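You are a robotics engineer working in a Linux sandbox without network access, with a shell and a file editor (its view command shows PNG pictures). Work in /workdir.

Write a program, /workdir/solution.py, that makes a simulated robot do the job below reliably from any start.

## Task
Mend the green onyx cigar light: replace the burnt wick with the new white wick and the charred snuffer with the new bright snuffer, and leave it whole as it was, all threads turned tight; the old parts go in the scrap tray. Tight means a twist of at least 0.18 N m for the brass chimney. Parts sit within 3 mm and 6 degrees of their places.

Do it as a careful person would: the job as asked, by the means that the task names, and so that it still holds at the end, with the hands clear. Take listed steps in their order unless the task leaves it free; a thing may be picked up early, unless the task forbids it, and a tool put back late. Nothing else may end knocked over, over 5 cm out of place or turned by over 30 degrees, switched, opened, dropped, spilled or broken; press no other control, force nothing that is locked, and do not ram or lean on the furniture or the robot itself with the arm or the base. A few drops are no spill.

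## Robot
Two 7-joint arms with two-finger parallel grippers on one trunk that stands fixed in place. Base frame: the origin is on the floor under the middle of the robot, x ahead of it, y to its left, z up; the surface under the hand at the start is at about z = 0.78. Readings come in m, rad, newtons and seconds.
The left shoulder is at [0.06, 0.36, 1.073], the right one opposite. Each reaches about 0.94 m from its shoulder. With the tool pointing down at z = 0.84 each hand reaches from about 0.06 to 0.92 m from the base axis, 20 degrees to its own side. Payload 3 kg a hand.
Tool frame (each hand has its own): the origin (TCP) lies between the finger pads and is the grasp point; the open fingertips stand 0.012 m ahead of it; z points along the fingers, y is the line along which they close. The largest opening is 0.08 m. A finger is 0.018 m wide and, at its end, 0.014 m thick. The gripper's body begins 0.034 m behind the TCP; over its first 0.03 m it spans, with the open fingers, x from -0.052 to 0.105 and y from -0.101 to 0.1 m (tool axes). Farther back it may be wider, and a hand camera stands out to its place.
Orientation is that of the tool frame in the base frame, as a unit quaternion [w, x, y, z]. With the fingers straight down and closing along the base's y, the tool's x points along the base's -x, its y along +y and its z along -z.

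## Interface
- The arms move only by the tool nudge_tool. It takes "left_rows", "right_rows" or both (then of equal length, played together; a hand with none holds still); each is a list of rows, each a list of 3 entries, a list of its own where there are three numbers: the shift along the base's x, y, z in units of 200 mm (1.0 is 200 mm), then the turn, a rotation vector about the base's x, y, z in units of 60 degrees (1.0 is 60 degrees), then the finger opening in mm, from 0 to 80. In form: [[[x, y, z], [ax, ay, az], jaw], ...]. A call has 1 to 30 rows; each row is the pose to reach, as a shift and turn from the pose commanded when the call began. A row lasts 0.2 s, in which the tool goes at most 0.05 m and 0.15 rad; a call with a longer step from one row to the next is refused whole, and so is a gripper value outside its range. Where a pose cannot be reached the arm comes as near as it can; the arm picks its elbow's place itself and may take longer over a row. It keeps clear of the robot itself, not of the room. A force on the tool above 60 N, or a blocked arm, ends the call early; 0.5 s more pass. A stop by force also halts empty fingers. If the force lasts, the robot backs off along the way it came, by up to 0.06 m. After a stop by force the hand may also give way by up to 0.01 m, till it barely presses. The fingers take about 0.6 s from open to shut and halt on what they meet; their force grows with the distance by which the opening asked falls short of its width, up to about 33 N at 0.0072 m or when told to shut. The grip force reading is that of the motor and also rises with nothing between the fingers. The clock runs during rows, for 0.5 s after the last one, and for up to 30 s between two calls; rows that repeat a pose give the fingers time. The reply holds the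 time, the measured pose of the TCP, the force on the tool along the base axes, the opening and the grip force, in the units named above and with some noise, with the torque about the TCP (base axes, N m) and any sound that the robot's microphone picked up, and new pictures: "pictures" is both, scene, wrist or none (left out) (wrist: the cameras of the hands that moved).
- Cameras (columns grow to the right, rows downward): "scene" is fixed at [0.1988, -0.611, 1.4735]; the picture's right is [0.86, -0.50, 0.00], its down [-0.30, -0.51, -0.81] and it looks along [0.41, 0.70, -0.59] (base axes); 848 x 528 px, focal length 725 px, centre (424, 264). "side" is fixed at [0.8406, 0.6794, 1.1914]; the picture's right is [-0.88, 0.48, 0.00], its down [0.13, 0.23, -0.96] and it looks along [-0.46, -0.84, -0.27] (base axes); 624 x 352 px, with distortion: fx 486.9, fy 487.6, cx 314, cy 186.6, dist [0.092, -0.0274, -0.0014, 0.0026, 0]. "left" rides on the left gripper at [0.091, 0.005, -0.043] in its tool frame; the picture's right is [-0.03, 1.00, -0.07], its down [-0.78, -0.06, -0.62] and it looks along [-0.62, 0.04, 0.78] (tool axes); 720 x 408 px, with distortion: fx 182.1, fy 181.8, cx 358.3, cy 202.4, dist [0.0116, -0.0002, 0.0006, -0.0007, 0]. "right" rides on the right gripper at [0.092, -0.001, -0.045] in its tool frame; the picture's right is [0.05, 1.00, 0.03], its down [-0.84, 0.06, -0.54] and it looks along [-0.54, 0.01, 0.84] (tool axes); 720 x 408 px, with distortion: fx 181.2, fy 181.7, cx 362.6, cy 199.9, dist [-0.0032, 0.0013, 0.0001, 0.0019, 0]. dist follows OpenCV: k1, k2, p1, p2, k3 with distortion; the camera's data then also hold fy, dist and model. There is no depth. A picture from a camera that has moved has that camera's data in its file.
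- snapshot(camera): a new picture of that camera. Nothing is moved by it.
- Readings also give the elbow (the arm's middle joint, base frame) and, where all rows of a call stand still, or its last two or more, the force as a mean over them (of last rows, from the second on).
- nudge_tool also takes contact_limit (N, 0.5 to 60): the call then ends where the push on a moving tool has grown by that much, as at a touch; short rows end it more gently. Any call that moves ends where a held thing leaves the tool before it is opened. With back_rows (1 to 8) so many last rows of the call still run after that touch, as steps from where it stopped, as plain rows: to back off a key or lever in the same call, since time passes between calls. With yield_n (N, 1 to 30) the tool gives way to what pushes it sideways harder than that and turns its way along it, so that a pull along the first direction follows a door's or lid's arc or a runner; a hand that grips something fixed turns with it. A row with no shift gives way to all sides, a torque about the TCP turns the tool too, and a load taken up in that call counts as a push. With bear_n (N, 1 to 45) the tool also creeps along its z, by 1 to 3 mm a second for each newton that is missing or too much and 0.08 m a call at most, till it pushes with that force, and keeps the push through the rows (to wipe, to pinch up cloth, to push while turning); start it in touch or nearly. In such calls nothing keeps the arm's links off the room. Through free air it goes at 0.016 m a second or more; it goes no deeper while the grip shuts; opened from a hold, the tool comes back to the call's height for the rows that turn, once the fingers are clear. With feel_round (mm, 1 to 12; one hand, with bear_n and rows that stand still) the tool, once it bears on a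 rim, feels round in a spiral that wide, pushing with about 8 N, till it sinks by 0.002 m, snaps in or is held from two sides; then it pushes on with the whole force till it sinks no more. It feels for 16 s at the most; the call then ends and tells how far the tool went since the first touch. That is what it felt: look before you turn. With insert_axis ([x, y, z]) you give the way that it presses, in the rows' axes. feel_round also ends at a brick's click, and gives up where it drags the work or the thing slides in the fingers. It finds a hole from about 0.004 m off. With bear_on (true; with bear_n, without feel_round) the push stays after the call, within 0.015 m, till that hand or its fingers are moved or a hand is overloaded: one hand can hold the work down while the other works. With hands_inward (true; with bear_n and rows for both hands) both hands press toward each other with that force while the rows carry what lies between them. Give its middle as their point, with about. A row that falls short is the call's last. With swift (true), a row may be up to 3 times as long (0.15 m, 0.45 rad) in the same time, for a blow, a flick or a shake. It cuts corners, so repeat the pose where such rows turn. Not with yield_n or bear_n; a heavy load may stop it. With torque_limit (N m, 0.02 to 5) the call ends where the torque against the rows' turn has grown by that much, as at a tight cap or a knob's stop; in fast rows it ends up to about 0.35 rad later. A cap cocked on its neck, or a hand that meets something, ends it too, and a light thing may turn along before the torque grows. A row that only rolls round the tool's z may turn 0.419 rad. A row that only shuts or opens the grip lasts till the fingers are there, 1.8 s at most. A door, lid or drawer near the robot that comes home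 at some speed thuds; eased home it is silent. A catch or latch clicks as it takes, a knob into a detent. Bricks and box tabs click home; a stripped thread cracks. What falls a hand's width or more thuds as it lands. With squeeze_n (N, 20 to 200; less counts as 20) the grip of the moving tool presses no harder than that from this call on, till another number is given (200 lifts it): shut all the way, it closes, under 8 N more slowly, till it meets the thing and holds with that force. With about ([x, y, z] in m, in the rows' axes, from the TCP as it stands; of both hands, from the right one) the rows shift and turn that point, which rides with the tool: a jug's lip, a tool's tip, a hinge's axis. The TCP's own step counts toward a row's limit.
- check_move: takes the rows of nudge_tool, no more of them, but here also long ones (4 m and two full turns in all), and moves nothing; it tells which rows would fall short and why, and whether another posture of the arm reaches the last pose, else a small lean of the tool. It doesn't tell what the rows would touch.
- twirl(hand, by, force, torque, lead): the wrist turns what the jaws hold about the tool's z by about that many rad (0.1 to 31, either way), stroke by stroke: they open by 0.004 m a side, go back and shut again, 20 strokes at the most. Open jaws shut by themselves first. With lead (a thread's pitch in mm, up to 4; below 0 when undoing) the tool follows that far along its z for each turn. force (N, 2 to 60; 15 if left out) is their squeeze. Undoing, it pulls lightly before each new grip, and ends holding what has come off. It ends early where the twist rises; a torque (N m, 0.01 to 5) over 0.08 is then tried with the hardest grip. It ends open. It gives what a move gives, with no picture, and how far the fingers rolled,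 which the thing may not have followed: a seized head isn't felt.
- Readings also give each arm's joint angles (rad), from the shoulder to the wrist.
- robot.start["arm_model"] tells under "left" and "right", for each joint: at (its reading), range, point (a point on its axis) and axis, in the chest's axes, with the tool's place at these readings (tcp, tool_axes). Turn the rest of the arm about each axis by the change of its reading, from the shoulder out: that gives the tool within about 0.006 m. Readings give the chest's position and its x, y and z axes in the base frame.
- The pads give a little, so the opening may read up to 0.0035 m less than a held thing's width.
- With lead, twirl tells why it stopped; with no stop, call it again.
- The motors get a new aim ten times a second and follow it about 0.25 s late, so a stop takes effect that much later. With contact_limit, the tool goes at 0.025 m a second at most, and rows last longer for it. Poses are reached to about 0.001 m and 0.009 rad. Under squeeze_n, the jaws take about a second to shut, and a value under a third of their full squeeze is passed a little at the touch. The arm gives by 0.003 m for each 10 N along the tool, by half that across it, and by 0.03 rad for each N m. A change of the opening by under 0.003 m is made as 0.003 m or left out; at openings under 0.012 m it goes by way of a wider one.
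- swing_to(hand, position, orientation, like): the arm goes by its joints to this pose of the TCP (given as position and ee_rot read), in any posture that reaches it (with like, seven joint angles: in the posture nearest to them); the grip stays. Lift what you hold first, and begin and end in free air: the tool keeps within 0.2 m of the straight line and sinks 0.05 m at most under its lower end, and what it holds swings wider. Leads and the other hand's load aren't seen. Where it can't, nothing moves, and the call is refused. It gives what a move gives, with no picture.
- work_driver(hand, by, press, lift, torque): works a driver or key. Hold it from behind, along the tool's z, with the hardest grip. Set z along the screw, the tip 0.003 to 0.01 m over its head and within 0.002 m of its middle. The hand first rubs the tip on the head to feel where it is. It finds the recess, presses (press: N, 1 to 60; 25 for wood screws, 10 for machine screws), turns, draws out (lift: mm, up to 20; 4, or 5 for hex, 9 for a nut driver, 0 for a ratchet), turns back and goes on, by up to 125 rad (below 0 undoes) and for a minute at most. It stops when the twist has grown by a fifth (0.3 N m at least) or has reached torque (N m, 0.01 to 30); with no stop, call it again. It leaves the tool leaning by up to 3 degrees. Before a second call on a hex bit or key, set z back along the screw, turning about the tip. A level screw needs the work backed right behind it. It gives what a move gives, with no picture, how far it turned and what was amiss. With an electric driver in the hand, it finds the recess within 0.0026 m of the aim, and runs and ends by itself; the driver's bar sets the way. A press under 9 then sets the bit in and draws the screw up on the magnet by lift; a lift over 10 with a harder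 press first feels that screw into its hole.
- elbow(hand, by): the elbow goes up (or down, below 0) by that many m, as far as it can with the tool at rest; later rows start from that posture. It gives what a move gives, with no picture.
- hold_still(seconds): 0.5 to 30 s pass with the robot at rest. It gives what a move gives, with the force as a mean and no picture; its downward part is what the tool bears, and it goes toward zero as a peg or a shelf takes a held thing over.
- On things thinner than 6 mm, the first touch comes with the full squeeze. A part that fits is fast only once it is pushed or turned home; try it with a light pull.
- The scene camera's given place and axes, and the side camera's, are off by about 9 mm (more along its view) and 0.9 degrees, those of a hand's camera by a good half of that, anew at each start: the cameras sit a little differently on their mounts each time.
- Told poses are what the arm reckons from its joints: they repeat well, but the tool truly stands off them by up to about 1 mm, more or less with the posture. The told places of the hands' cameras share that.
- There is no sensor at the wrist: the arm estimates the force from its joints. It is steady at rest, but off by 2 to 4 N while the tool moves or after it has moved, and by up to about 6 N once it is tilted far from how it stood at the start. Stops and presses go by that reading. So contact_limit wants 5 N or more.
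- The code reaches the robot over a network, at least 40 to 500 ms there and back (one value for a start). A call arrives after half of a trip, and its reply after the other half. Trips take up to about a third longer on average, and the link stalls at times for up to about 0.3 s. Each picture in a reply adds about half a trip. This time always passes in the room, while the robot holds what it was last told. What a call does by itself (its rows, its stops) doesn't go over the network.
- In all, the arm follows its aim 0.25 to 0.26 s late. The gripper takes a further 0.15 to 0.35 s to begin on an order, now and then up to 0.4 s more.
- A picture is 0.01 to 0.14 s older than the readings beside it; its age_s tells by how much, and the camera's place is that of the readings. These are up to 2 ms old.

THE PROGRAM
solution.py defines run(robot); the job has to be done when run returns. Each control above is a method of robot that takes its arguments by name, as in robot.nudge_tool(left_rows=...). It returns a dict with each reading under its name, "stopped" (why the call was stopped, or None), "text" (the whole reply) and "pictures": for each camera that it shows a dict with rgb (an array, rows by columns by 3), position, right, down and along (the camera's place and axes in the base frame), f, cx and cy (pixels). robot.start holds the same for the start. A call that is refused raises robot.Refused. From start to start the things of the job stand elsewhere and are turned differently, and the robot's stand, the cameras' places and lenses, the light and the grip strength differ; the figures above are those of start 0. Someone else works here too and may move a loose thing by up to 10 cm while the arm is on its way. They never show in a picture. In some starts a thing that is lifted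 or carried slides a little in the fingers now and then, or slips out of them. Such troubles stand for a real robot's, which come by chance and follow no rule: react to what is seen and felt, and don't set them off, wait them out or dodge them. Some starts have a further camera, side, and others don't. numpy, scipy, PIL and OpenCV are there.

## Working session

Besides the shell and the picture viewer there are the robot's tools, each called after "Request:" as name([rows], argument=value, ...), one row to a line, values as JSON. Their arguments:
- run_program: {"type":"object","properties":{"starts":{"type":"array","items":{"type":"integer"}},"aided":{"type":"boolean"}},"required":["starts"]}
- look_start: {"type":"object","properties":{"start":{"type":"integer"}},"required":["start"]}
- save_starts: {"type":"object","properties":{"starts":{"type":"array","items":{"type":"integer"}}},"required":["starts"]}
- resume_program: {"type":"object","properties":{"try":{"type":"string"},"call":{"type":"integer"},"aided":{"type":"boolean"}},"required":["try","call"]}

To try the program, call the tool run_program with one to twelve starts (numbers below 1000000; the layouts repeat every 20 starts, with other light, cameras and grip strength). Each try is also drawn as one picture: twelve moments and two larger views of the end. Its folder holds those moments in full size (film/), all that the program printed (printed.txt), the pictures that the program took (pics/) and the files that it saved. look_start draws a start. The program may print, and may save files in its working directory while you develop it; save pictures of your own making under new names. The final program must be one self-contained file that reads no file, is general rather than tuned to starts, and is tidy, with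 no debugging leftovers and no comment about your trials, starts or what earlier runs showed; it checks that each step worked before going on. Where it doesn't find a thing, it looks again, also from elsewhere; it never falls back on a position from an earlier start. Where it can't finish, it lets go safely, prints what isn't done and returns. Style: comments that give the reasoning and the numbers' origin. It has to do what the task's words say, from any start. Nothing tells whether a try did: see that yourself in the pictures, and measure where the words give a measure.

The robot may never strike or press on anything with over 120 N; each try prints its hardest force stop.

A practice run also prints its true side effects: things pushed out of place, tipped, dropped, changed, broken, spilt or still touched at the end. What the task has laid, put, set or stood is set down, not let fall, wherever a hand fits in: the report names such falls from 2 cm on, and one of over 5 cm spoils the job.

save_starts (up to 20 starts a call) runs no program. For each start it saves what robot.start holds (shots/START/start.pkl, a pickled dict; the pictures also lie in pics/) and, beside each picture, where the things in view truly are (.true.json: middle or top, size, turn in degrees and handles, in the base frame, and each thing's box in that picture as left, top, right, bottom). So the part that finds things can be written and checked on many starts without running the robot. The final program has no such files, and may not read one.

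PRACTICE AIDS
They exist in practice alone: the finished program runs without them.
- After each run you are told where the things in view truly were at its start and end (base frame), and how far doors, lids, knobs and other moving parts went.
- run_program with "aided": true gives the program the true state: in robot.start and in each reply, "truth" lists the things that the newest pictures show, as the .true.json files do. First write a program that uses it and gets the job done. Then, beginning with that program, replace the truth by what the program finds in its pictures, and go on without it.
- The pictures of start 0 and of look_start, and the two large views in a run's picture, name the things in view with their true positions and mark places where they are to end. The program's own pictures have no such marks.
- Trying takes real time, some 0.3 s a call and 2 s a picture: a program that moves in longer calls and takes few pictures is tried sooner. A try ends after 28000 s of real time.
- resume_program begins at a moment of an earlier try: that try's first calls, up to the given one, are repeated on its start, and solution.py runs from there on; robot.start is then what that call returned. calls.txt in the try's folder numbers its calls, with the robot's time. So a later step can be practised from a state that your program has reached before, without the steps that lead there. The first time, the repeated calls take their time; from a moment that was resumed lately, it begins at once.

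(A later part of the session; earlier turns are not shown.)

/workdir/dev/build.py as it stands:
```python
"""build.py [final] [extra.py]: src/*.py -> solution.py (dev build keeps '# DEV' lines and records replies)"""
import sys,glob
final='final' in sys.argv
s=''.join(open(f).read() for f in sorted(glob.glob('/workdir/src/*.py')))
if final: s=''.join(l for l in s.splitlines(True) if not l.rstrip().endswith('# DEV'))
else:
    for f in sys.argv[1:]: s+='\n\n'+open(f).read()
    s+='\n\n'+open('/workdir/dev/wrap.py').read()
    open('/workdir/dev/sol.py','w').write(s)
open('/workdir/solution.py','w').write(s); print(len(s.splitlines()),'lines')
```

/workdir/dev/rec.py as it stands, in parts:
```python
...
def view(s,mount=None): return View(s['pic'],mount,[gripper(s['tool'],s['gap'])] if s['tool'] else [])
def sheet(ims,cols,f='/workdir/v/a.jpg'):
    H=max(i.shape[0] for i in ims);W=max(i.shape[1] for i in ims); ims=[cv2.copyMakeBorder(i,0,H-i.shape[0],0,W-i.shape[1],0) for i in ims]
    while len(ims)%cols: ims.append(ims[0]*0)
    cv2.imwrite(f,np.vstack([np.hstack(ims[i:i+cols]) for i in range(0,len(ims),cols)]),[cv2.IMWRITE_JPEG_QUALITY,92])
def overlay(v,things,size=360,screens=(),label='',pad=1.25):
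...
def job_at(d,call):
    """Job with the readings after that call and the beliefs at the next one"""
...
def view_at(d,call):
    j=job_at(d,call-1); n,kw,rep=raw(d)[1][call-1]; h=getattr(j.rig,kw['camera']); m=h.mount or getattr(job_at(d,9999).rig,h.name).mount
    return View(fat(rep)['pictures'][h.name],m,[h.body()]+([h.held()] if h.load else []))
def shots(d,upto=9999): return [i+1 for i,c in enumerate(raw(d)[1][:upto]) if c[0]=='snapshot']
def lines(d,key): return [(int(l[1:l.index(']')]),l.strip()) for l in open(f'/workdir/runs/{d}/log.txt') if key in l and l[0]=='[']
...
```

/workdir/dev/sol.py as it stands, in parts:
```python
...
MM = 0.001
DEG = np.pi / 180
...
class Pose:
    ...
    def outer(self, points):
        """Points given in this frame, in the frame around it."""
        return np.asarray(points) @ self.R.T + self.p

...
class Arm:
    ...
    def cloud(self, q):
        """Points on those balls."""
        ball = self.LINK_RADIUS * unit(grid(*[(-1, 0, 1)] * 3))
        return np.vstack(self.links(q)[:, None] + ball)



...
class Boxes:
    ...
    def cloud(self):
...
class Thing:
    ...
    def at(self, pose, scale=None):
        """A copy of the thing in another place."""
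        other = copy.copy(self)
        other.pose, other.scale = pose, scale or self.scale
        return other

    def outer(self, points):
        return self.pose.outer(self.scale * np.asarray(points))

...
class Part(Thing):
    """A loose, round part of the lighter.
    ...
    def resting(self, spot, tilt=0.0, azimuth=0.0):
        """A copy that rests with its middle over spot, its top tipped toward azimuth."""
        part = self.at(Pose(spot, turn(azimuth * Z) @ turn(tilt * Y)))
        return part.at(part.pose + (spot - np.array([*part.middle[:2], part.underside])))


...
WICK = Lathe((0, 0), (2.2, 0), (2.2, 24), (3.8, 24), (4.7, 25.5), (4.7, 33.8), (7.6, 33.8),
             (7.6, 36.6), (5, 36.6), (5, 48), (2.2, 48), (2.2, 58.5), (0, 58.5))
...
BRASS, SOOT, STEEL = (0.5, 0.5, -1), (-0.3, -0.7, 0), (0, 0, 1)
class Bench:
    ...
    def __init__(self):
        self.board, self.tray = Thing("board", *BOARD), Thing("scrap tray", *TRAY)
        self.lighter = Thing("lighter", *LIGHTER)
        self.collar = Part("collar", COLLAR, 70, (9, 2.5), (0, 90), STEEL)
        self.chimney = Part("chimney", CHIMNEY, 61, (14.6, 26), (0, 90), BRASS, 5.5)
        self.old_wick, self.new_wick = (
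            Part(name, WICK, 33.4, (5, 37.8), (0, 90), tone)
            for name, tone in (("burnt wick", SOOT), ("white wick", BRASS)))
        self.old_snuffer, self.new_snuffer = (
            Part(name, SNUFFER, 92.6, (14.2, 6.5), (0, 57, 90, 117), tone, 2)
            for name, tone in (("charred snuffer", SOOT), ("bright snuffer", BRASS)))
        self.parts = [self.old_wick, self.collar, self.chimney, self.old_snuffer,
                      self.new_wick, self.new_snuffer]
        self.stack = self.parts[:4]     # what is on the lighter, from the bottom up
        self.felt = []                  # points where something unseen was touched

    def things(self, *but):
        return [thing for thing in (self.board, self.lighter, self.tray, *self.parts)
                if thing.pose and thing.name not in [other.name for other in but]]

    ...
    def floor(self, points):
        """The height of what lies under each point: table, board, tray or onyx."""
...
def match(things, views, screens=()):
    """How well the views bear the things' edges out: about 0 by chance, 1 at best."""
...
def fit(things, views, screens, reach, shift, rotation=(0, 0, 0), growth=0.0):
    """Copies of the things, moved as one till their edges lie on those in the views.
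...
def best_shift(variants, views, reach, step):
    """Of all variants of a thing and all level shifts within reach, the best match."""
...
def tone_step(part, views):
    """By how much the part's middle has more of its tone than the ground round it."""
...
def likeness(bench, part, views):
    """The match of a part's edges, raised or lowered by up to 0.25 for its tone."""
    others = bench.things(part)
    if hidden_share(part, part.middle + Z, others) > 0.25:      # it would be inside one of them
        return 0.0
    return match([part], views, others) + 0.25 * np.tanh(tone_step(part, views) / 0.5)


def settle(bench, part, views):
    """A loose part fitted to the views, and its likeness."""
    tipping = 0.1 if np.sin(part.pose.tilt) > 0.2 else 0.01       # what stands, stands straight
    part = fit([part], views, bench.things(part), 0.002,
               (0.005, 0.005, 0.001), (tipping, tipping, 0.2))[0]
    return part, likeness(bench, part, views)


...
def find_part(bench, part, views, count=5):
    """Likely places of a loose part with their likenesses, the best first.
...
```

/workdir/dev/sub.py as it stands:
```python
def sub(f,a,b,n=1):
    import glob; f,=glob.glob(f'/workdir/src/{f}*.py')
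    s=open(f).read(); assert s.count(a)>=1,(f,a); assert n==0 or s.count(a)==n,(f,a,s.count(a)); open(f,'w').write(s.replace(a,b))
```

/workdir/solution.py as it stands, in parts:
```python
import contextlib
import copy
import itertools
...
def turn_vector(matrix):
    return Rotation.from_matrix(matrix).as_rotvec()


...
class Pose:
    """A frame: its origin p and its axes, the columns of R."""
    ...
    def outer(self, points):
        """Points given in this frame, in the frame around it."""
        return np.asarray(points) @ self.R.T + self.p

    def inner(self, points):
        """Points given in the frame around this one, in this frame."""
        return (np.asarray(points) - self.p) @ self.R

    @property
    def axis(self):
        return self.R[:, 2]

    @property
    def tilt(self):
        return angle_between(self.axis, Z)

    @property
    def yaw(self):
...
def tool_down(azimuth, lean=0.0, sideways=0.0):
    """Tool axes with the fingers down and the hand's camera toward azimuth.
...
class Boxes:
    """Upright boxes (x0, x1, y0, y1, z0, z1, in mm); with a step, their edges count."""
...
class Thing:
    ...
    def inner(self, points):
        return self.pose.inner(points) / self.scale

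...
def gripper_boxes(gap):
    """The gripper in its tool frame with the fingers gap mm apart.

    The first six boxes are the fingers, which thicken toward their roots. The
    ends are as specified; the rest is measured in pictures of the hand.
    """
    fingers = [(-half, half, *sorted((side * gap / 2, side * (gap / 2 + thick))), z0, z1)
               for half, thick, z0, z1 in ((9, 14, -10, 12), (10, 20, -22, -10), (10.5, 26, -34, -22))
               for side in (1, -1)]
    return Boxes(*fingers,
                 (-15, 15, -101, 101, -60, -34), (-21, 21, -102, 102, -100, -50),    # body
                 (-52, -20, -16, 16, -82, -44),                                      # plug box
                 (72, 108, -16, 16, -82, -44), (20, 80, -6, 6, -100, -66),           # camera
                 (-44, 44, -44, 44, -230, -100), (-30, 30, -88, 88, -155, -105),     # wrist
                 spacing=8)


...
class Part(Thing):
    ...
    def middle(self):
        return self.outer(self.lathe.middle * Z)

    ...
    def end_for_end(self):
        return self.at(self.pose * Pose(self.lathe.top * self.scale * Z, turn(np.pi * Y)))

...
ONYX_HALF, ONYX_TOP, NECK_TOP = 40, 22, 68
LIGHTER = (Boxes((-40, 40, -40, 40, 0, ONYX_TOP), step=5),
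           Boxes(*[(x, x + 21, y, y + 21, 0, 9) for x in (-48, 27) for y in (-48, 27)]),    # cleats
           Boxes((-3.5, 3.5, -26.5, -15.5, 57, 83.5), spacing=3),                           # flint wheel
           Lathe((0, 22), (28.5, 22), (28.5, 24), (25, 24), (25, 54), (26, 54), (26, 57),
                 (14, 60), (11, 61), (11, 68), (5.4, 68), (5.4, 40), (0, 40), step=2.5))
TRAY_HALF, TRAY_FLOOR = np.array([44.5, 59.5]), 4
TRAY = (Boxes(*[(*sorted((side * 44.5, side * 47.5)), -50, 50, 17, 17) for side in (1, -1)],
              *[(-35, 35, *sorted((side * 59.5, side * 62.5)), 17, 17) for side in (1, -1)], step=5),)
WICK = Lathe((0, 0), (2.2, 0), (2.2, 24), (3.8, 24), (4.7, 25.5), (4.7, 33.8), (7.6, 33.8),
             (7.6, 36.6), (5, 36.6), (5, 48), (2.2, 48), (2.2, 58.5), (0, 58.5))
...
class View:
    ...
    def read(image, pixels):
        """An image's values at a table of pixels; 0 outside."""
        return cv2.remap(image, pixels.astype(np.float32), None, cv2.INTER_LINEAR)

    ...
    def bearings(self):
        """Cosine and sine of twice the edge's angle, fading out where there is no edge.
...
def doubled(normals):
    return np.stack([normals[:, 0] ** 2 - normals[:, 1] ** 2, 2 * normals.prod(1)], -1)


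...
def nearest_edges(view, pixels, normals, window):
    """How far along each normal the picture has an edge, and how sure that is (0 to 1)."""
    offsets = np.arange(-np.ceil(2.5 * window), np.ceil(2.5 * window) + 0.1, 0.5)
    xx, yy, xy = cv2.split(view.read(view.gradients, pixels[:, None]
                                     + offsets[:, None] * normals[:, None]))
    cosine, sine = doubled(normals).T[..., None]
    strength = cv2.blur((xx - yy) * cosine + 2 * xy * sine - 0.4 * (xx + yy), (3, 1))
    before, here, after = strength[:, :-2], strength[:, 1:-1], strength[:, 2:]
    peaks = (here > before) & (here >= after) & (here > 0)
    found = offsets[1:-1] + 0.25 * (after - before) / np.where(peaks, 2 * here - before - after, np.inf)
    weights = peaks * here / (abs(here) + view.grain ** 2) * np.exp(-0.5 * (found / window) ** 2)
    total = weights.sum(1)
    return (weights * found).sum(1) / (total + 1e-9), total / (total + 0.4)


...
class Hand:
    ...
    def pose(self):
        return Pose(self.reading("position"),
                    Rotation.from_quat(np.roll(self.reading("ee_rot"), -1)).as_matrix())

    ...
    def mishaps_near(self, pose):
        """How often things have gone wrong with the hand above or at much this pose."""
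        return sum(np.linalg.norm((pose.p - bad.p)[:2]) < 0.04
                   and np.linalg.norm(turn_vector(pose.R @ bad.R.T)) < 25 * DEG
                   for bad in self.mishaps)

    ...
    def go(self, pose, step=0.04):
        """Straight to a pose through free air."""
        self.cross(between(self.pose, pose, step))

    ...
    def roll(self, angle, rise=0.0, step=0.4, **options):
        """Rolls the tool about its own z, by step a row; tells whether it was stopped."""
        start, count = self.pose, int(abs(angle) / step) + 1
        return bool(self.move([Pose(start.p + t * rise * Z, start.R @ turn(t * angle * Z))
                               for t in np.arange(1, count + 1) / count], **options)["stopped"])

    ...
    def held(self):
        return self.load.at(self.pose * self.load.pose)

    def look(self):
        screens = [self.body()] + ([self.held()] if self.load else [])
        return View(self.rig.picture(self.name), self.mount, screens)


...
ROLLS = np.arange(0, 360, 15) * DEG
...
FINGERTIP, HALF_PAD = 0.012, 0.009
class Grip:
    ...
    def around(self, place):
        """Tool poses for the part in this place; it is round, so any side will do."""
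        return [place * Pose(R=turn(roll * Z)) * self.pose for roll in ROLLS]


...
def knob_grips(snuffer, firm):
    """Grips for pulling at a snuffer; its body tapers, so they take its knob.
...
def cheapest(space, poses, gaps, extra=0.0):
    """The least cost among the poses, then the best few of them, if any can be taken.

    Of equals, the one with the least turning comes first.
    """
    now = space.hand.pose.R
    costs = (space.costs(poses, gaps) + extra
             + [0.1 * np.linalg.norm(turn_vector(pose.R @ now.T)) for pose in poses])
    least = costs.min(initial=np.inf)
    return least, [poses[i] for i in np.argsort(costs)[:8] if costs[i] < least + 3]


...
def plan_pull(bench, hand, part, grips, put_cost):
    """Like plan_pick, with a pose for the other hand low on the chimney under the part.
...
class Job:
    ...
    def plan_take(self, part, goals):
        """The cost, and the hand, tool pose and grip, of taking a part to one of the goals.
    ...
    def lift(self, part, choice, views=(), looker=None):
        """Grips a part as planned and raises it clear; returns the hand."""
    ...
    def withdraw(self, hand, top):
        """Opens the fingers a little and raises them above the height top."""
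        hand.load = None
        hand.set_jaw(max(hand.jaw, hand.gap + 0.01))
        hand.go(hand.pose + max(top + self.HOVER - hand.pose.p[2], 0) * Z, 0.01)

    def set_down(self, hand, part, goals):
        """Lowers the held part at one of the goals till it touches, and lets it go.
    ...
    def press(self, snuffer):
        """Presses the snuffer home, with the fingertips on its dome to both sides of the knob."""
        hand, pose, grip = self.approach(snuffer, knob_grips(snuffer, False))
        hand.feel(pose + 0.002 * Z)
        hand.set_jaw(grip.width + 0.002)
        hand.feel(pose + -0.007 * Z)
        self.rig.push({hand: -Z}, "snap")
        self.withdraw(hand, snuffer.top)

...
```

View /workdir/v/a.jpg

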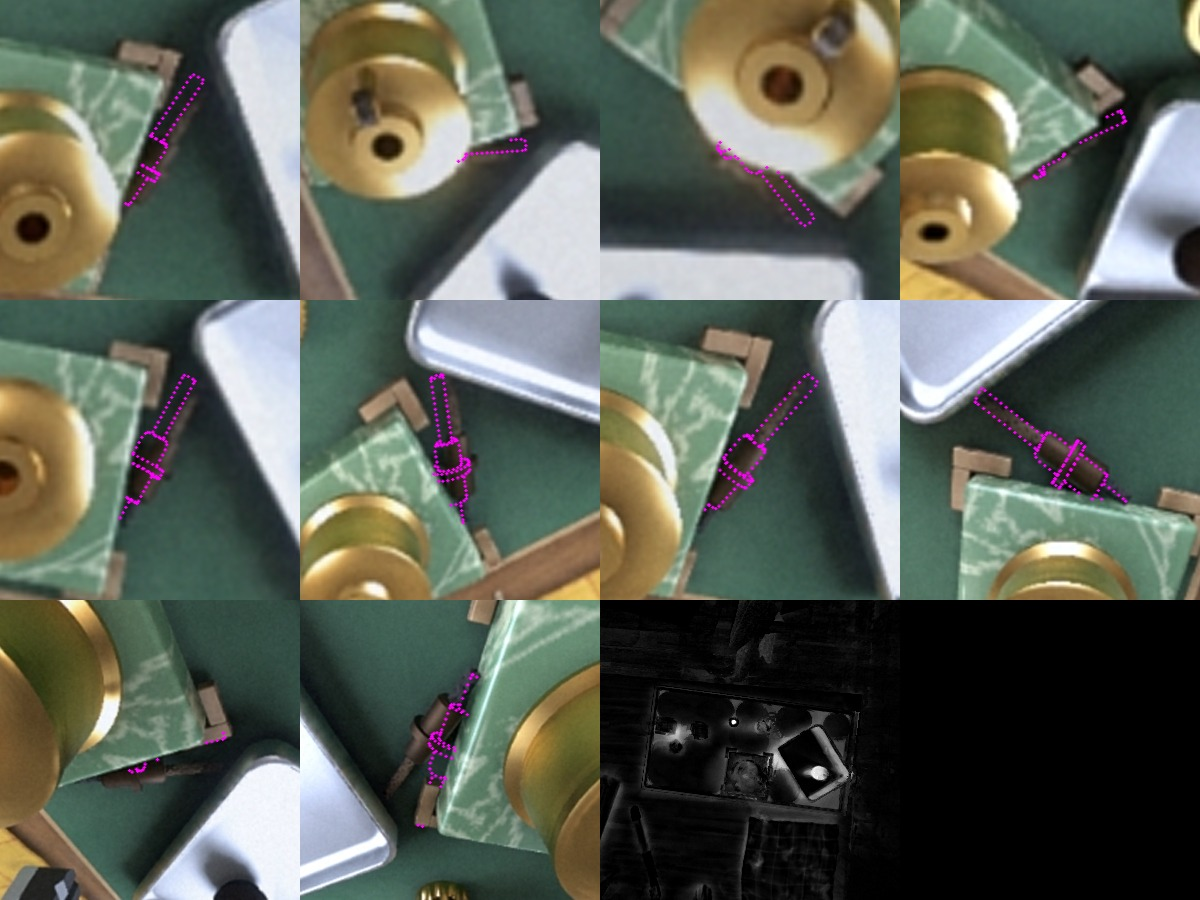

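```bash
cd /workdir; cat > /tmp/b.py <<'E'
from sub import sub
sub('47','''def best_shift(variants, views, reach, step):
    """Of all variants of a thing and all level shifts within reach, the best match."""
''','''def best_shift(variants, views, reach, step, floor=None):
    """Of all variants of a thing and all level shifts within reach, the best match.

    Given the floor's heights, it leaves out shifts that sink the thing into a step of it.
    """
''')
sub('47','''        scores.append(total / count)
''','''        if floor:
            points = thing.cloud()[::4] + shifts[:, None]
            total[(floor(points) > points[..., 2] + 6 * MM).mean(1) > 0.05] = -count
        scores.append(total / count)
''')
sub('47','''    headings = np.arange(0, 360, 600 // part.lathe.top) * DEG if np.sin(tilt) > 0.1 else [0.0]
    variants = [part.resting(spot, tilt, azimuth) for azimuth in headings]
    return settle(bench, best_shift(variants, views, 0.011, 0.002), views)
''','''    half = np.arange(0, 180, 600 // part.lathe.top) * DEG
    found = []
    # End for end it looks much the same, so either way round gets its own fit.
    for headings in (half, half + np.pi) if np.sin(tilt) > 0.1 else ([0.0],):
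        variants = [part.resting(spot, tilt, azimuth) for azimuth in headings]
        found.append(settle(bench, best_shift(variants, views, 0.011, 0.002, bench.floor), views))
    return max(found, key=lambda pair: pair[1])
''')
sub('60','(0.045, 0.08, 0.12))','(0.045, 0.08, 0.12, 0.2))')
E
dev/py /tmp/b.py; python3 dev/build.py; dev/py /tmp/a.py | head -3
```

```text
2157 lines
0.3491845342519589 [ 3.55 -6.17  0.97] 83.82077056835773 0.23287176379147034 0.16666666666666666
0.47309624515395227 [ 3.51 -3.18  1.06] 88.49965957535801 0.5338813693872353
0.3731916046947633 [-8.32 -1.74  1.7 ] 88.65520918921095 0.4597388700959164
```

```bash
cd /workdir; cat > /tmp/a.py <<'E'
from rec import *
d='039_start42'
j=job_at(d,146); b=j.bench; part=b.old_wick
true=np.array([0.616,-0.077,0.758])
spot=np.array([*true[:2],b.floor(true)])
ims=[]
for lo,hi in ((116,121),(154,158),(252,256)):
    vv=[view_at(d,k) for k in shots(d) if lo<k<=hi]
    R=[]
    for az in range(0,360,5):
        p=part.resting(spot,80*DEG,az*DEG); p=p.at(p.pose+(true-p.outer(29.25*Z)))
        R.append((likeness(b,p,vv),az,p))
    s,az,p=max(R,key=lambda r:r[0]); q,s2=settle(b,p,vv); print(s,az,s2,match([q],vv,b.things(q)),tone_step(q,vv),[v.grain for v in vv])
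    ims+=[overlay(v,[q],400,b.things(p),pad=1.5) for v in vv]
sheet(ims,3)
E
dev/py /tmp/a.py
```

```text
0.4956317647996923 330 0.5206826697641587 0.3377104249725129 0.46639170892706616 [0.36461759358644485, 0.37905357778072357]
0.5198655448546826 335 0.6068634174249601 0.4253158882126065 0.4603095014865546 [0.32005712389945984, 0.33052369952201843]
0.5351211722652852 330 0.6126839877020666 0.4428907395580415 0.4137886561728945 [0.31815189868211746, 0.3404809534549713]
```

View /workdir/v/a.jpg

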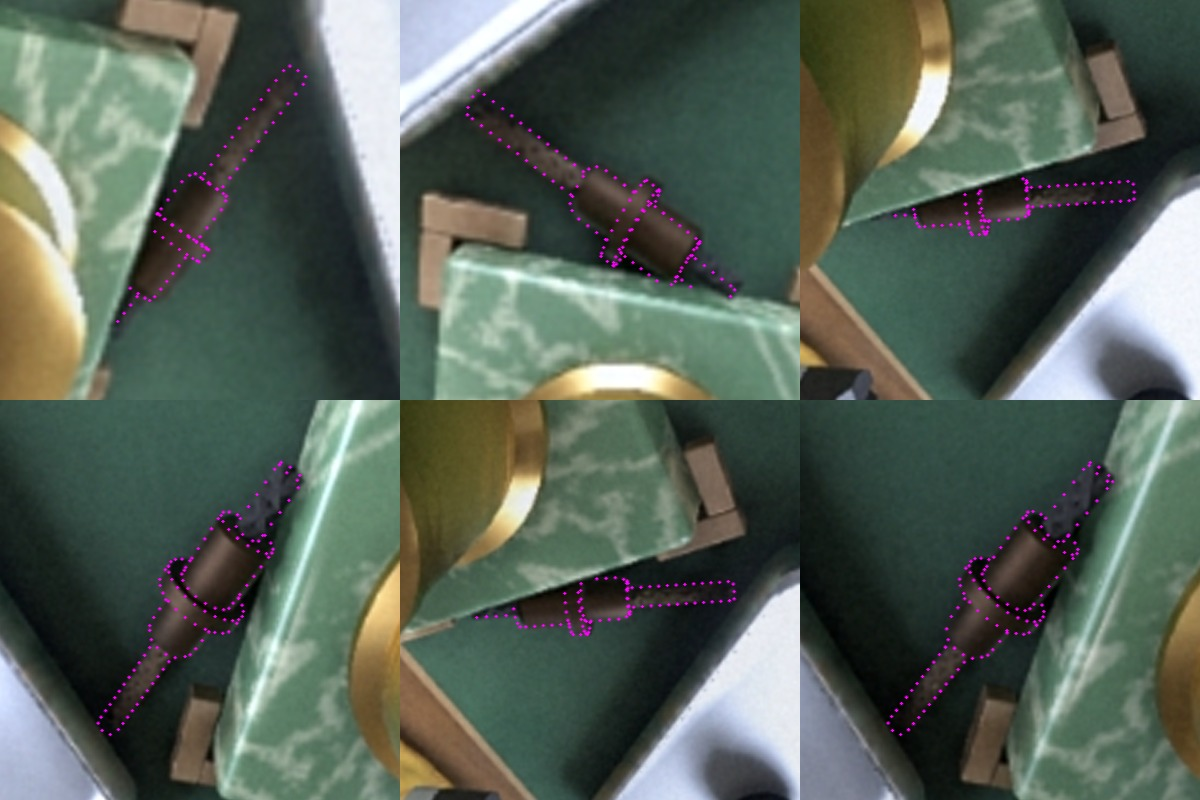

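```bash
cd /workdir; cat > /tmp/b.py <<'E'
from sub import sub
sub('35','''            Part(name, WICK, 33.4, (5, 37.8), (0, 90), tone)
            for name, tone in (("burnt wick", SOOT), ("white wick", BRASS)))
''','''            Part(name, WICK, 33.4, (5, 37.8), rests, tone)
            for name, rests, tone in (("burnt wick", (81, 90), SOOT),
                                      ("white wick", (0, 81, 90), BRASS)))
''')
E
dev/py /tmp/b.py; python3 dev/build.py; cat > /tmp/a.py <<'E'
from rec import *
for d,call,name,true,sets in (('039_start42',146,'old_wick',[0.616,-0.077,0.758],((116,121),(134,146),(154,158),(252,256),(160,172))),('039_start51',159,'new_wick',[0.738, 0.081, 0.807],((147,159),(159,163),(197,201)))):
  j=job_at(d,call); b=j.bench; part=getattr(b,name); true=np.array(true)
  for lo,hi in sets:
    vv=[view_at(d,k) for k in shots(d) if lo<k<=hi]; t=time.time()
    print(len(vv),[(round(s,2),int(np.linalg.norm(p.outer(29.25*Z)-true)/MM)) for p,s in find_part(b,part,vv)[:6]].__repr__().replace('np.float64',''),round(time.time()-t))
E
dev/py /tmp/a.py
```

```text
2158 lines
2 [((0.44), 248), ((0.41), 18), ((0.37), 43), ((0.35), 29), ((0.32), 45), ((0.31), 202)] 5
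6 [((0.49), 134), ((0.49), 26), ((0.48), 30), ((0.47), 137), ((0.45), 52), ((0.41), 59)] 13
2 [((0.46), 28), ((0.44), 27), ((0.41), 41), ((0.41), 51), ((0.38), 157), ((0.37), 167)] 6
2 [((0.43), 27), ((0.43), 64), ((0.4), 174), ((0.39), 170), ((0.38), 37), ((0.36), 116)] 5
6 [((0.51), 19), ((0.49), 20), ((0.35), 299), ((0.32), 300), ((0.32), 197), ((0.3), 127)] 12
6 [((0.41), 1), ((0.41), 308), ((0.37), 1), ((0.31), 316), ((0.3), 324), ((0.29), 285)] 18
2 [((0.37), 1), ((0.37), 1), ((0.35), 198), ((0.35), 190), ((0.34), 142), ((0.34), 130)] 5
2 [((0.39), 1), ((0.38), 2), ((0.37), 148), ((0.36), 133), ((0.34), 159), ((0.34), 157)] 5
```

```bash
cd /workdir; sed -i "s/part=getattr(b,name); /part=getattr(b,name); part.tone=eval(sys.argv[1]); /; s/,('039_start51.*/,):/" /tmp/a.py; (dev/py /tmp/a.py "(0.6,-1.3,0)" > /tmp/s0.txt & dev/py /tmp/a.py "(1,-1.5,0)" > /tmp/s1.txt; wait); cat /tmp/s0.txt /tmp/s1.txt
```

```text
2 [((0.41), 248), ((0.4), 101), ((0.37), 84), ((0.37), 99), ((0.37), 49), ((0.36), 86)] 5
6 [((0.44), 52), ((0.42), 26), ((0.42), 117), ((0.39), 59), ((0.39), 122), ((0.37), 27)] 14
2 [((0.44), 26), ((0.38), 41), ((0.38), 25), ((0.36), 99), ((0.32), 167), ((0.31), 163)] 5
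2 [((0.39), 24), ((0.35), 116), ((0.35), 26), ((0.35), 174), ((0.35), 170), ((0.32), 64)] 5
6 [((0.45), 19), ((0.42), 121), ((0.42), 121), ((0.41), 20), ((0.29), 127), ((0.21), 134)] 13
2 [((0.57), 0), ((0.49), 1), ((0.41), 248), ((0.39), 49), ((0.36), 49), ((0.32), 39)] 6
6 [((0.42), 117), ((0.42), 52), ((0.38), 59), ((0.38), 122), ((0.35), 27), ((0.34), 26)] 14
2 [((0.42), 26), ((0.34), 99), ((0.31), 135), ((0.3), 64), ((0.29), 172), ((0.27), 117)] 5
2 [((0.64), 0), ((0.55), 0), ((0.36), 116), ((0.32), 125), ((0.31), 174), ((0.31), 170)] 6
6 [((0.61), 0), ((0.61), 0), ((0.4), 121), ((0.4), 121), ((0.31), 91), ((0.29), 92)] 15
```

```bash
cd /workdir; cat > /tmp/b.py <<'E'
from sub import sub
sub('35','("burnt wick", (81, 90), SOOT)','("burnt wick", (81, 90), SCORCH)')
sub('35','BRASS, SOOT, STEEL = (0.5, 0.5, -1), (-0.3, -0.7, 0), (0, 0, 1)','BRASS, SOOT, SCORCH, STEEL = (0.5, 0.5, -1), (-0.3, -0.7, 0), (1, -1.5, 0), (0, 0, 1)')
E
dev/py /tmp/b.py; python3 dev/build.py; cat > /tmp/c.py <<'E'
from rec import *
import glob
out=[]
for d in sorted(glob.glob('runs/03[6789]_*')):
    d=d[5:]
    if d=='039_start42': continue
    S=shots(d)
    for c,l in lines(d,'] confirm burnt')+lines(d,'] locate burnt'):
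        j=job_at(d,c); b=j.bench; part=b.old_wick
        if not part.pose: continue
        views=[view_at(d,k) for k in [k for k in S if k<=c][-1-('locate' in l):]]
        p,s=settle(b,part,views); out.append(f"{d[1:].replace('start','')}:{c}{l.split()[1][0]} {s:.2f}/{tone_step(p,views):.1f}")
print(' '.join(out))
E
dev/py /tmp/c.py & (sed 's/^from rec import \*/from rec import *\nimport sol; _b=sol.best_shift; sol.best_shift=lambda *a: _b(*a[:4])/' /tmp/a.py > /tmp/a2.py; dev/py /tmp/a2.py "(1,-1.5,0)" > /tmp/s1.txt); wait; cat /tmp/s1.txt; dev/lg 039_start47 0 150 | grep -B4 -A3 "not where"
```

```text
2158 lines
36_10:113c 0.66/0.4 36_10:264l 0.81/0.7 36_14:110c 0.84/0.6 36_14:302l 0.66/0.4 36_15:110c 0.66/0.8 36_15:242l 0.85/0.7 36_16:112c 0.72/0.6 36_19:113c 0.65/0.5 36_19:267l 0.76/0.5 36_7:121c 0.75/0.6 36_7:260l 0.75/0.6 37_11:180c 0.91/0.8 37_11:369l 0.94/1.0 37_13:121c 0.75/0.7 37_13:296l 0.83/0.8 37_14:111c 0.76/0.8 37_14:286l 0.67/0.5 37_16:115c 0.75/0.6 37_16:292l 0.73/0.6 37_17:134c 0.76/0.7 37_17:314l 0.93/0.9 37_18:138c 0.46/0.6 37_18:301l 0.75/0.6 37_3:116c 0.76/0.5 37_3:288l 0.86/0.7 37_4:115c 0.64/0.7 37_4:305l 0.94/0.9 37_6:130c 0.76/0.5 37_8:118c 0.55/0.6 37_8:297l 0.87/0.7 38_21:169c 0.73/0.6 38_21:387l 0.77/0.7 38_23:114c -0.01/0.4 38_23:121l 0.89/0.9 38_23:350l 0.90/0.9 38_25:148c -0.05/0.1 38_25:154l 0.84/0.8 38_25:370l 0.88/0.8 38_32:122c 0.73/0.8 38_32:382l 0.76/0.8 38_40:397c 0.51/0.9 38_6:200c 0.66/0.6 38_6:466l 0.86/0.8 39_40:157c 0.65/0.6 39_40:347l 0.89/0.8 39_44:128c 0.13/-0.1 39_44:307l 0.75/0.7 39_47:204c 0.15/0.3 39_47:210l 0.86/0.7 39_47:393l 0.77/0.6 39_49:144c 0.57/0.6 39_49:395l 0.85/0.7 39_51:118l 0.66/0.8 39_51:122l 0.64/0.8
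2 [((0.57), 0), ((0.41), 248), ((0.39), 49), ((0.36), 49), ((0.32), 39), ((0.29), 26)] 5
6 [((0.42), 117), ((0.42), 52), ((0.38), 59), ((0.38), 122), ((0.35), 27), ((0.34), 26)] 14
2 [((0.42), 26), ((0.34), 99), ((0.31), 135), ((0.3), 64), ((0.27), 117), ((0.26), 146)] 5
2 [((0.54), 10), ((0.49), 10), ((0.36), 116), ((0.32), 125), ((0.31), 174), ((0.31), 170)] 5
6 [((0.61), 0), ((0.61), 0), ((0.4), 121), ((0.4), 121), ((0.31), 91), ((0.29), 92)] 13
[125] tray there 0.75
[126] held charred snuffer E[0.33 -1.09 -0.79] tilt 56/56
[128] set down -0.21 [-0.3 -0.3 0.2]
[131] confirm charred snuffer -0.01 [-1.61 -0.75 0.02] E[-21.87 9.73 -0.69] tilt 56/58
[131] TROUBLE the charred snuffer is not where it was
[138] locate charred snuffer [0.6 0.81 0.62 0.66] 0.81 0.93 E[0.56 -0.63 -0.97] tilt 57/58
[138] plan chimney right 1.75
[140] lighter 1 0.60 [0.62 0.01 0. ] E[0.93 -1.36 -1.26]
--
[199] tray there 0.74
[200] held burnt wick E[1.06 0.8 -0.19] tilt 70/70
[201] set down -1.75 [0.4 -0.9 2.5]
[204] confirm burnt wick 0.19 [-0.37 -1.68 -0.22] E[0.2 -1.64 4.04] tilt 71/80
[204] TROUBLE the burnt wick is not where it was
[210] locate burnt wick [-0.13 0.84] 0.85 1.03 E[1.24 0.31 -0.01] tilt 85/80
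[215] lighter 2 0.73 [0.4 0.68 0. ] E[1.02 -0.35 -1.26]
[215] absent white wick [0.12, 0.07, 0.03]
```

```bash
cd /workdir; cat > /tmp/b.py <<'E'
from sub import sub
sub('35','''        return part.at(part.pose + (spot - np.array([*part.middle[:2], part.underside])))
''','''        return part.at(part.pose + (spot - np.array([*part.middle[:2], part.underside])))

    def released(self, floor):
        """A copy in the rest that it sinks into when it is let go on a floor of this height."""
        tilt = min(np.array(self.rests) * DEG, key=lambda rest: abs(rest - self.pose.tilt))
        return self.resting(np.array([*self.middle[:2], floor]), tilt, azimuth_of(self.pose.axis))
''')
sub('10','''def grid(*ranges):''','''def azimuth_of(vector):
    return float(np.arctan2(vector[1], vector[0]))


def grid(*ranges):''')
sub('10','return float(np.arctan2(self.R[1, 0], self.R[0, 0]))','return azimuth_of(self.R[:, 0])')
sub('10','roll = np.arctan2(rest[1, 0], rest[0, 0]) + 2','roll = azimuth_of(rest[:, 0]) + 2')
sub('30','np.arctan2(eye[1], eye[0])','azimuth_of(eye)')
sub('40','np.arctan2(long_side[1], long_side[0])','azimuth_of(long_side)')
sub('47','np.arctan2(*chimney.inner(view.pose.p)[1::-1])','azimuth_of(chimney.inner(view.pose.p))')
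sub('60','np.arctan2(*part.pose.axis[1::-1])','azimuth_of(part.pose.axis)')
sub('70','''        part.pose = hand.held().pose + -early * Z
        self.withdraw(hand, part.top)
''','''        held = hand.held()
        part.pose = held.released(bench.floor(held.middle)).pose
        self.withdraw(hand, held.top)
''')
E
dev/py /tmp/b.py; python3 dev/build.py final; awk 'length>100{print FILENAME":"FNR": "length": "$0}' solution.py
```

```text
2093 lines
solution.py:311: 102:         self.middle = self.CELL * np.average(np.arange(len(inside)),    # height of its centre of mass
solution.py:401: 102:                for half, thick, z0, z1 in ((9, 14, -10, 12), (10, 20, -22, -10), (10.5, 26, -34, -22))
solution.py:475: 105:            Boxes((-3.5, 3.5, -26.5, -15.5, 57, 83.5), spacing=3),                           # flint wheel
solution.py:480: 102:               *[(-35, 35, *sorted((side * 59.5, side * 62.5)), 17, 17) for side in (1, -1)], step=5),)
solution.py:533: 103:         return part not in self.stack and (abs(self.tray.inner(part.cloud())[:, :2]) < TRAY_HALF).all()
solution.py:756: 104:     found = offsets[1:-1] + 0.25 * (after - before) / np.where(peaks, 2 * here - before - after, np.inf)
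solution.py:812: 106:                 total += bearings.reshape(len(shifts), -1) @ (weights[:, None] * doubled(normals)).ravel()
solution.py:1307: 103:         past = np.clip(part.lathe.radius * part.scale - 1.3 * MM - HALF_PAD * cosine, 0, 6 * MM * sine)
solution.py:1399: 103:                 costs.append(2 * abs(lean) + abs(aside) / 0.004 + widths[-1] / 0.02 + (skew / 35) ** 2)
solution.py:1416: 101:     holds, gap = [pose for grip in holding for pose in grip.around(chimney.pose)], holding[0].opening
solution.py:1496: 101:     choices = list(itertools.product(ROLLS[::2], (0, 20 * DEG, -20 * DEG), (0.045, 0.08, 0.12, 0.2)))
solution.py:1505: 102:         i = np.argmin(costs + [0.3 * np.linalg.norm(turn_vector(pose.R @ now.R.T)) for pose in poses])
solution.py:1577: 101:                 hand.go(Pose((ahead, 0.24 * hand.side, hand.pose.p[2]), tool_down(np.pi, -15 * DEG)))
solution.py:1658: 101:         perched = best_shift(raised[2:], views, 0.014, 0.002)     # a dropped part may stand on a rim
solution.py:1754: 102:                 return plan_pull(self.bench, space.hand, part, knob_grips(part, self.pulls), put_cost)
solution.py:1842: 102:         if part.pose.tilt > 150 * DEG:      # no hand can turn it right over, so it is laid down first
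solution.py:1844: 102:             self.set_down(self.lift(part, self.plan_take(part, lying)[1], views, looker), part, lying)
solution.py:1971: 107:                 if all(hand.roll(angle, step=0.015, torque_limit=self.TWIST) for angle in (0.7, 0.2, 0.1)):
```

```bash
cd /workdir; cat > /tmp/b.py <<'E'
from sub import sub
sub('10','import contextlib\n','''"""Mends the onyx cigar light with a new wick and a new snuffer.

The lighter is a stack. The wick hangs loose in the tank's neck, a steel collar
lies on it, the chimney is screwed on over both, and the snuffer snaps into the
chimney. So it is taken apart from the top and built up again from the bottom:
the old parts go in the scrap tray, while chimney and collar wait on the board.

Things are found by fitting their shapes to the edges in the hands' pictures.
Grips and ways are chosen with a model of the arms and grippers. Each step is
checked by touch, sound or sight; one that failed is tried again after a fresh
look. Lengths are in metres and angles in radians, unless a line says otherwise.
"""
import contextlib
''')
sub('30','''        self.middle = self.CELL * np.average(np.arange(len(inside)),    # height of its centre of mass
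                                             weights=inside @ np.arange(inside.shape[1]))
''','''        masses = inside @ np.arange(inside.shape[1])
        self.middle = self.CELL * np.average(np.arange(len(inside)), weights=masses)
''')
sub('30','''    fingers = [(-half, half, *sorted((side * gap / 2, side * (gap / 2 + thick))), z0, z1)
               for half, thick, z0, z1 in ((9, 14, -10, 12), (10, 20, -22, -10), (10.5, 26, -34, -22))
               for side in (1, -1)]
''','''    sections = (9, 14, -10, 12), (10, 20, -22, -10), (10.5, 26, -34, -22)
    fingers = [(-half, half, *sorted((side * gap / 2, side * (gap / 2 + thick))), z0, z1)
               for half, thick, z0, z1 in sections for side in (1, -1)]
''')
sub('35','''           Boxes(*[(x, x + 21, y, y + 21, 0, 9) for x in (-48, 27) for y in (-48, 27)]),    # cleats
           Boxes((-3.5, 3.5, -26.5, -15.5, 57, 83.5), spacing=3),                           # flint wheel
''','''           Boxes(*[(x, x + 21, y, y + 21, 0, 9) for x in (-48, 27) for y in (-48, 27)]),
           Boxes((-3.5, 3.5, -26.5, -15.5, 57, 83.5), spacing=3),
''')
sub('35','LIGHTER = (Boxes','# Onyx foot, the cleats round it, flint wheel, and tank with neck.\nLIGHTER = (Boxes')
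sub('35','''TRAY = (Boxes(*[(*sorted((side * 44.5, side * 47.5)), -50, 50, 17, 17) for side in (1, -1)],
              *[(-35, 35, *sorted((side * 59.5, side * 62.5)), 17, 17) for side in (1, -1)], step=5),)
''','''# The straight stretches of its rim.
TRAY = (Boxes(*[(x, x + 3, -50, 50, 17, 17) for x in (44.5, -47.5)],
              *[(-35, 35, y, y + 3, 17, 17) for y in (59.5, -62.5)], step=5),)
''')
sub('35','''        return part not in self.stack and (abs(self.tray.inner(part.cloud())[:, :2]) < TRAY_HALF).all()
''','''        return (part not in self.stack
                and (abs(self.tray.inner(part.cloud())[:, :2]) < TRAY_HALF).all())
''')
sub('45','''    peaks = (here > before) & (here >= after) & (here > 0)
    found = offsets[1:-1] + 0.25 * (after - before) / np.where(peaks, 2 * here - before - after, np.inf)
    weights = peaks * here''','''    crests = (here > before) & (here >= after) & (here > 0)
    bend = np.where(crests, 2 * here - before - after, np.inf)
    found = offsets[1:-1] + 0.25 * (after - before) / bend      # the top of a parabola
    weights = crests * here''')
sub('47','''                total += bearings.reshape(len(shifts), -1) @ (weights[:, None] * doubled(normals)).ravel()
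''','''                total += np.tensordot(bearings, weights[:, None] * doubled(normals))
''')
sub('60','''        past = np.clip(part.lathe.radius * part.scale - 1.3 * MM - HALF_PAD * cosine, 0, 6 * MM * sine)
''','''        to_floor = part.lathe.radius * part.scale - HALF_PAD * cosine
        past = np.clip(to_floor - 1.3 * MM, 0, 6 * MM * sine)
''')
sub('60','''                costs.append(2 * abs(lean) + abs(aside) / 0.004 + widths[-1] / 0.02 + (skew / 35) ** 2)
''','''                costs.append(2 * abs(lean) + abs(aside) / 0.004 + widths[-1] / 0.02
                             + (skew / 35) ** 2)
''')
sub('60','''    holds, gap = [pose for grip in holding for pose in grip.around(chimney.pose)], holding[0].opening
''','''    holds = [pose for grip in holding for pose in grip.around(chimney.pose)]
    gap = holding[0].opening
''')
sub('60','''    choices = list(itertools.product(ROLLS[::2], (0, 20 * DEG, -20 * DEG), (0.045, 0.08, 0.12, 0.2)))
''','''    choices = grid(ROLLS[::2], (0, 20 * DEG, -20 * DEG), (0.045, 0.08, 0.12, 0.2))
''')
sub('60','''        i = np.argmin(costs + [0.3 * np.linalg.norm(turn_vector(pose.R @ now.R.T)) for pose in poses])
''','''        i = np.argmin(costs + [0.3 * now.angle_to(pose) for pose in poses])
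''')
sub('60','''    now = space.hand.pose.R
    costs = (space.costs(poses, gaps) + extra
             + [0.1 * np.linalg.norm(turn_vector(pose.R @ now.T)) for pose in poses])
''','''    now = space.hand.pose
    costs = space.costs(poses, gaps) + extra + [0.1 * now.angle_to(pose) for pose in poses]
''')
sub('50','''        return sum(np.linalg.norm((pose.p - bad.p)[:2]) < 0.04
                   and np.linalg.norm(turn_vector(pose.R @ bad.R.T)) < 25 * DEG
''','''        return sum(np.linalg.norm((pose.p - bad.p)[:2]) < 0.04 and bad.angle_to(pose) < 25 * DEG
''')
sub('10','''    @property
    def axis(self):''','''    def angle_to(self, other):
        return float(np.linalg.norm(turn_vector(other.R @ self.R.T)))

    @property
    def axis(self):''')
sub('65','''                hand.go(Pose((ahead, 0.24 * hand.side, hand.pose.p[2]), tool_down(np.pi, -15 * DEG)))
''','''                point = ahead, 0.24 * hand.side, hand.pose.p[2]
                hand.go(Pose(point, tool_down(np.pi, -15 * DEG)))
''')
sub('65','     # a dropped part may stand on a rim','     # if dropped, it may be on a rim')
sub('70','''                return plan_pull(self.bench, space.hand, part, knob_grips(part, self.pulls), put_cost)
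''','''                grips = knob_grips(part, firm=self.pulls > 0)
                return plan_pull(self.bench, space.hand, part, grips, put_cost)
''')
sub('70','knob_grips(snuffer, False)','knob_grips(snuffer, firm=False)')
sub('70','''        if part.pose.tilt > 150 * DEG:      # no hand can turn it right over, so it is laid down first
            part.pose, lying = part.end_for_end().pose, partial(parking_goals, tilts=(90, 60))
            self.set_down(self.lift(part, self.plan_take(part, lying)[1], views, looker), part, lying)
''','''        if part.pose.tilt > 150 * DEG:      # no hand can turn it right over: lay it down first
            part.pose, lying = part.end_for_end().pose, partial(parking_goals, tilts=(90, 60))
            hand = self.lift(part, self.plan_take(part, lying)[1], views, looker)
            self.set_down(hand, part, lying)
''')
sub('70','''                if all(hand.roll(angle, step=0.015, torque_limit=self.TWIST) for angle in (0.7, 0.2, 0.1)):
''','''                if all(hand.roll(angle, step=0.015, torque_limit=self.TWIST)
                       for angle in (0.7, 0.2, 0.1)):
''')
E
dev/py /tmp/b.py; python3 dev/build.py final; awk 'length>100{print FILENAME":"FNR": "length": "$0}' solution.py; cat > dev/lint.py <<'E'
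import ast,re,collections,builtins
s=open('/workdir/solution.py').read(); t=ast.parse(s)
words=collections.Counter(n.id if isinstance(n,ast.Name) else n.attr for n in ast.walk(t) if isinstance(n,(ast.Name,ast.Attribute)) and isinstance(n.ctx,ast.Load))
defs={n.name for n in ast.walk(t) if isinstance(n,(ast.FunctionDef,ast.ClassDef))}|{n.id for n in ast.walk(t) if isinstance(n,ast.Name) and isinstance(n.ctx,ast.Store)}|{n.attr for n in ast.walk(t) if isinstance(n,ast.Attribute) and isinstance(n.ctx,ast.Store)}|{a.asname or a.name for n in ast.walk(t) if isinstance(n,(ast.Import,ast.ImportFrom)) for a in n.names}
args={n.arg for n in ast.walk(t) if isinstance(n,ast.arg)}
print('unused',sorted(d for d in defs if not words[d] and d[0]!='_'))
print('undefined',sorted({n.id for n in ast.walk(t) if isinstance(n,ast.Name)}-defs-args-set(dir(builtins))))
for f in ast.walk(t):
    if isinstance(f,ast.FunctionDef):
        L={n.id for n in ast.walk(f) if isinstance(n,ast.Name) and isinstance(n.ctx,ast.Load)}
        u=({n.id for n in ast.walk(f) if isinstance(n,ast.Name) and isinstance(n.ctx,ast.Store)}|{a.arg for a in f.args.args})-L-{'_','self'}
        if u: print(f.name,u)
print('blank runs',[s[:m.start()].count('\n') for m in re.finditer(r'\n{4,}',s)], 'DEV' in s, re.findall(r'\b(?:log|err)\(',s.replace('np.log','')))
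E
python3 dev/lint.py
```

```text
2117 lines
unused []
undefined ['new_trouble', 'refusal']
edges {'eye'}
blank runs [255] False []
```

```bash
cd /workdir; python3 - <<'E'
f='src/20_arm.py'; s=open(f).read().rstrip('\n')+'\n'; open(f,'w').write(s)
E
python3 dev/build.py; python3 dev/build.py final; python3 dev/lint.py
```

```text
2191 lines
2116 lines
unused []
undefined ['new_trouble', 'refusal']
edges {'eye'}
blank runs [] False []
```

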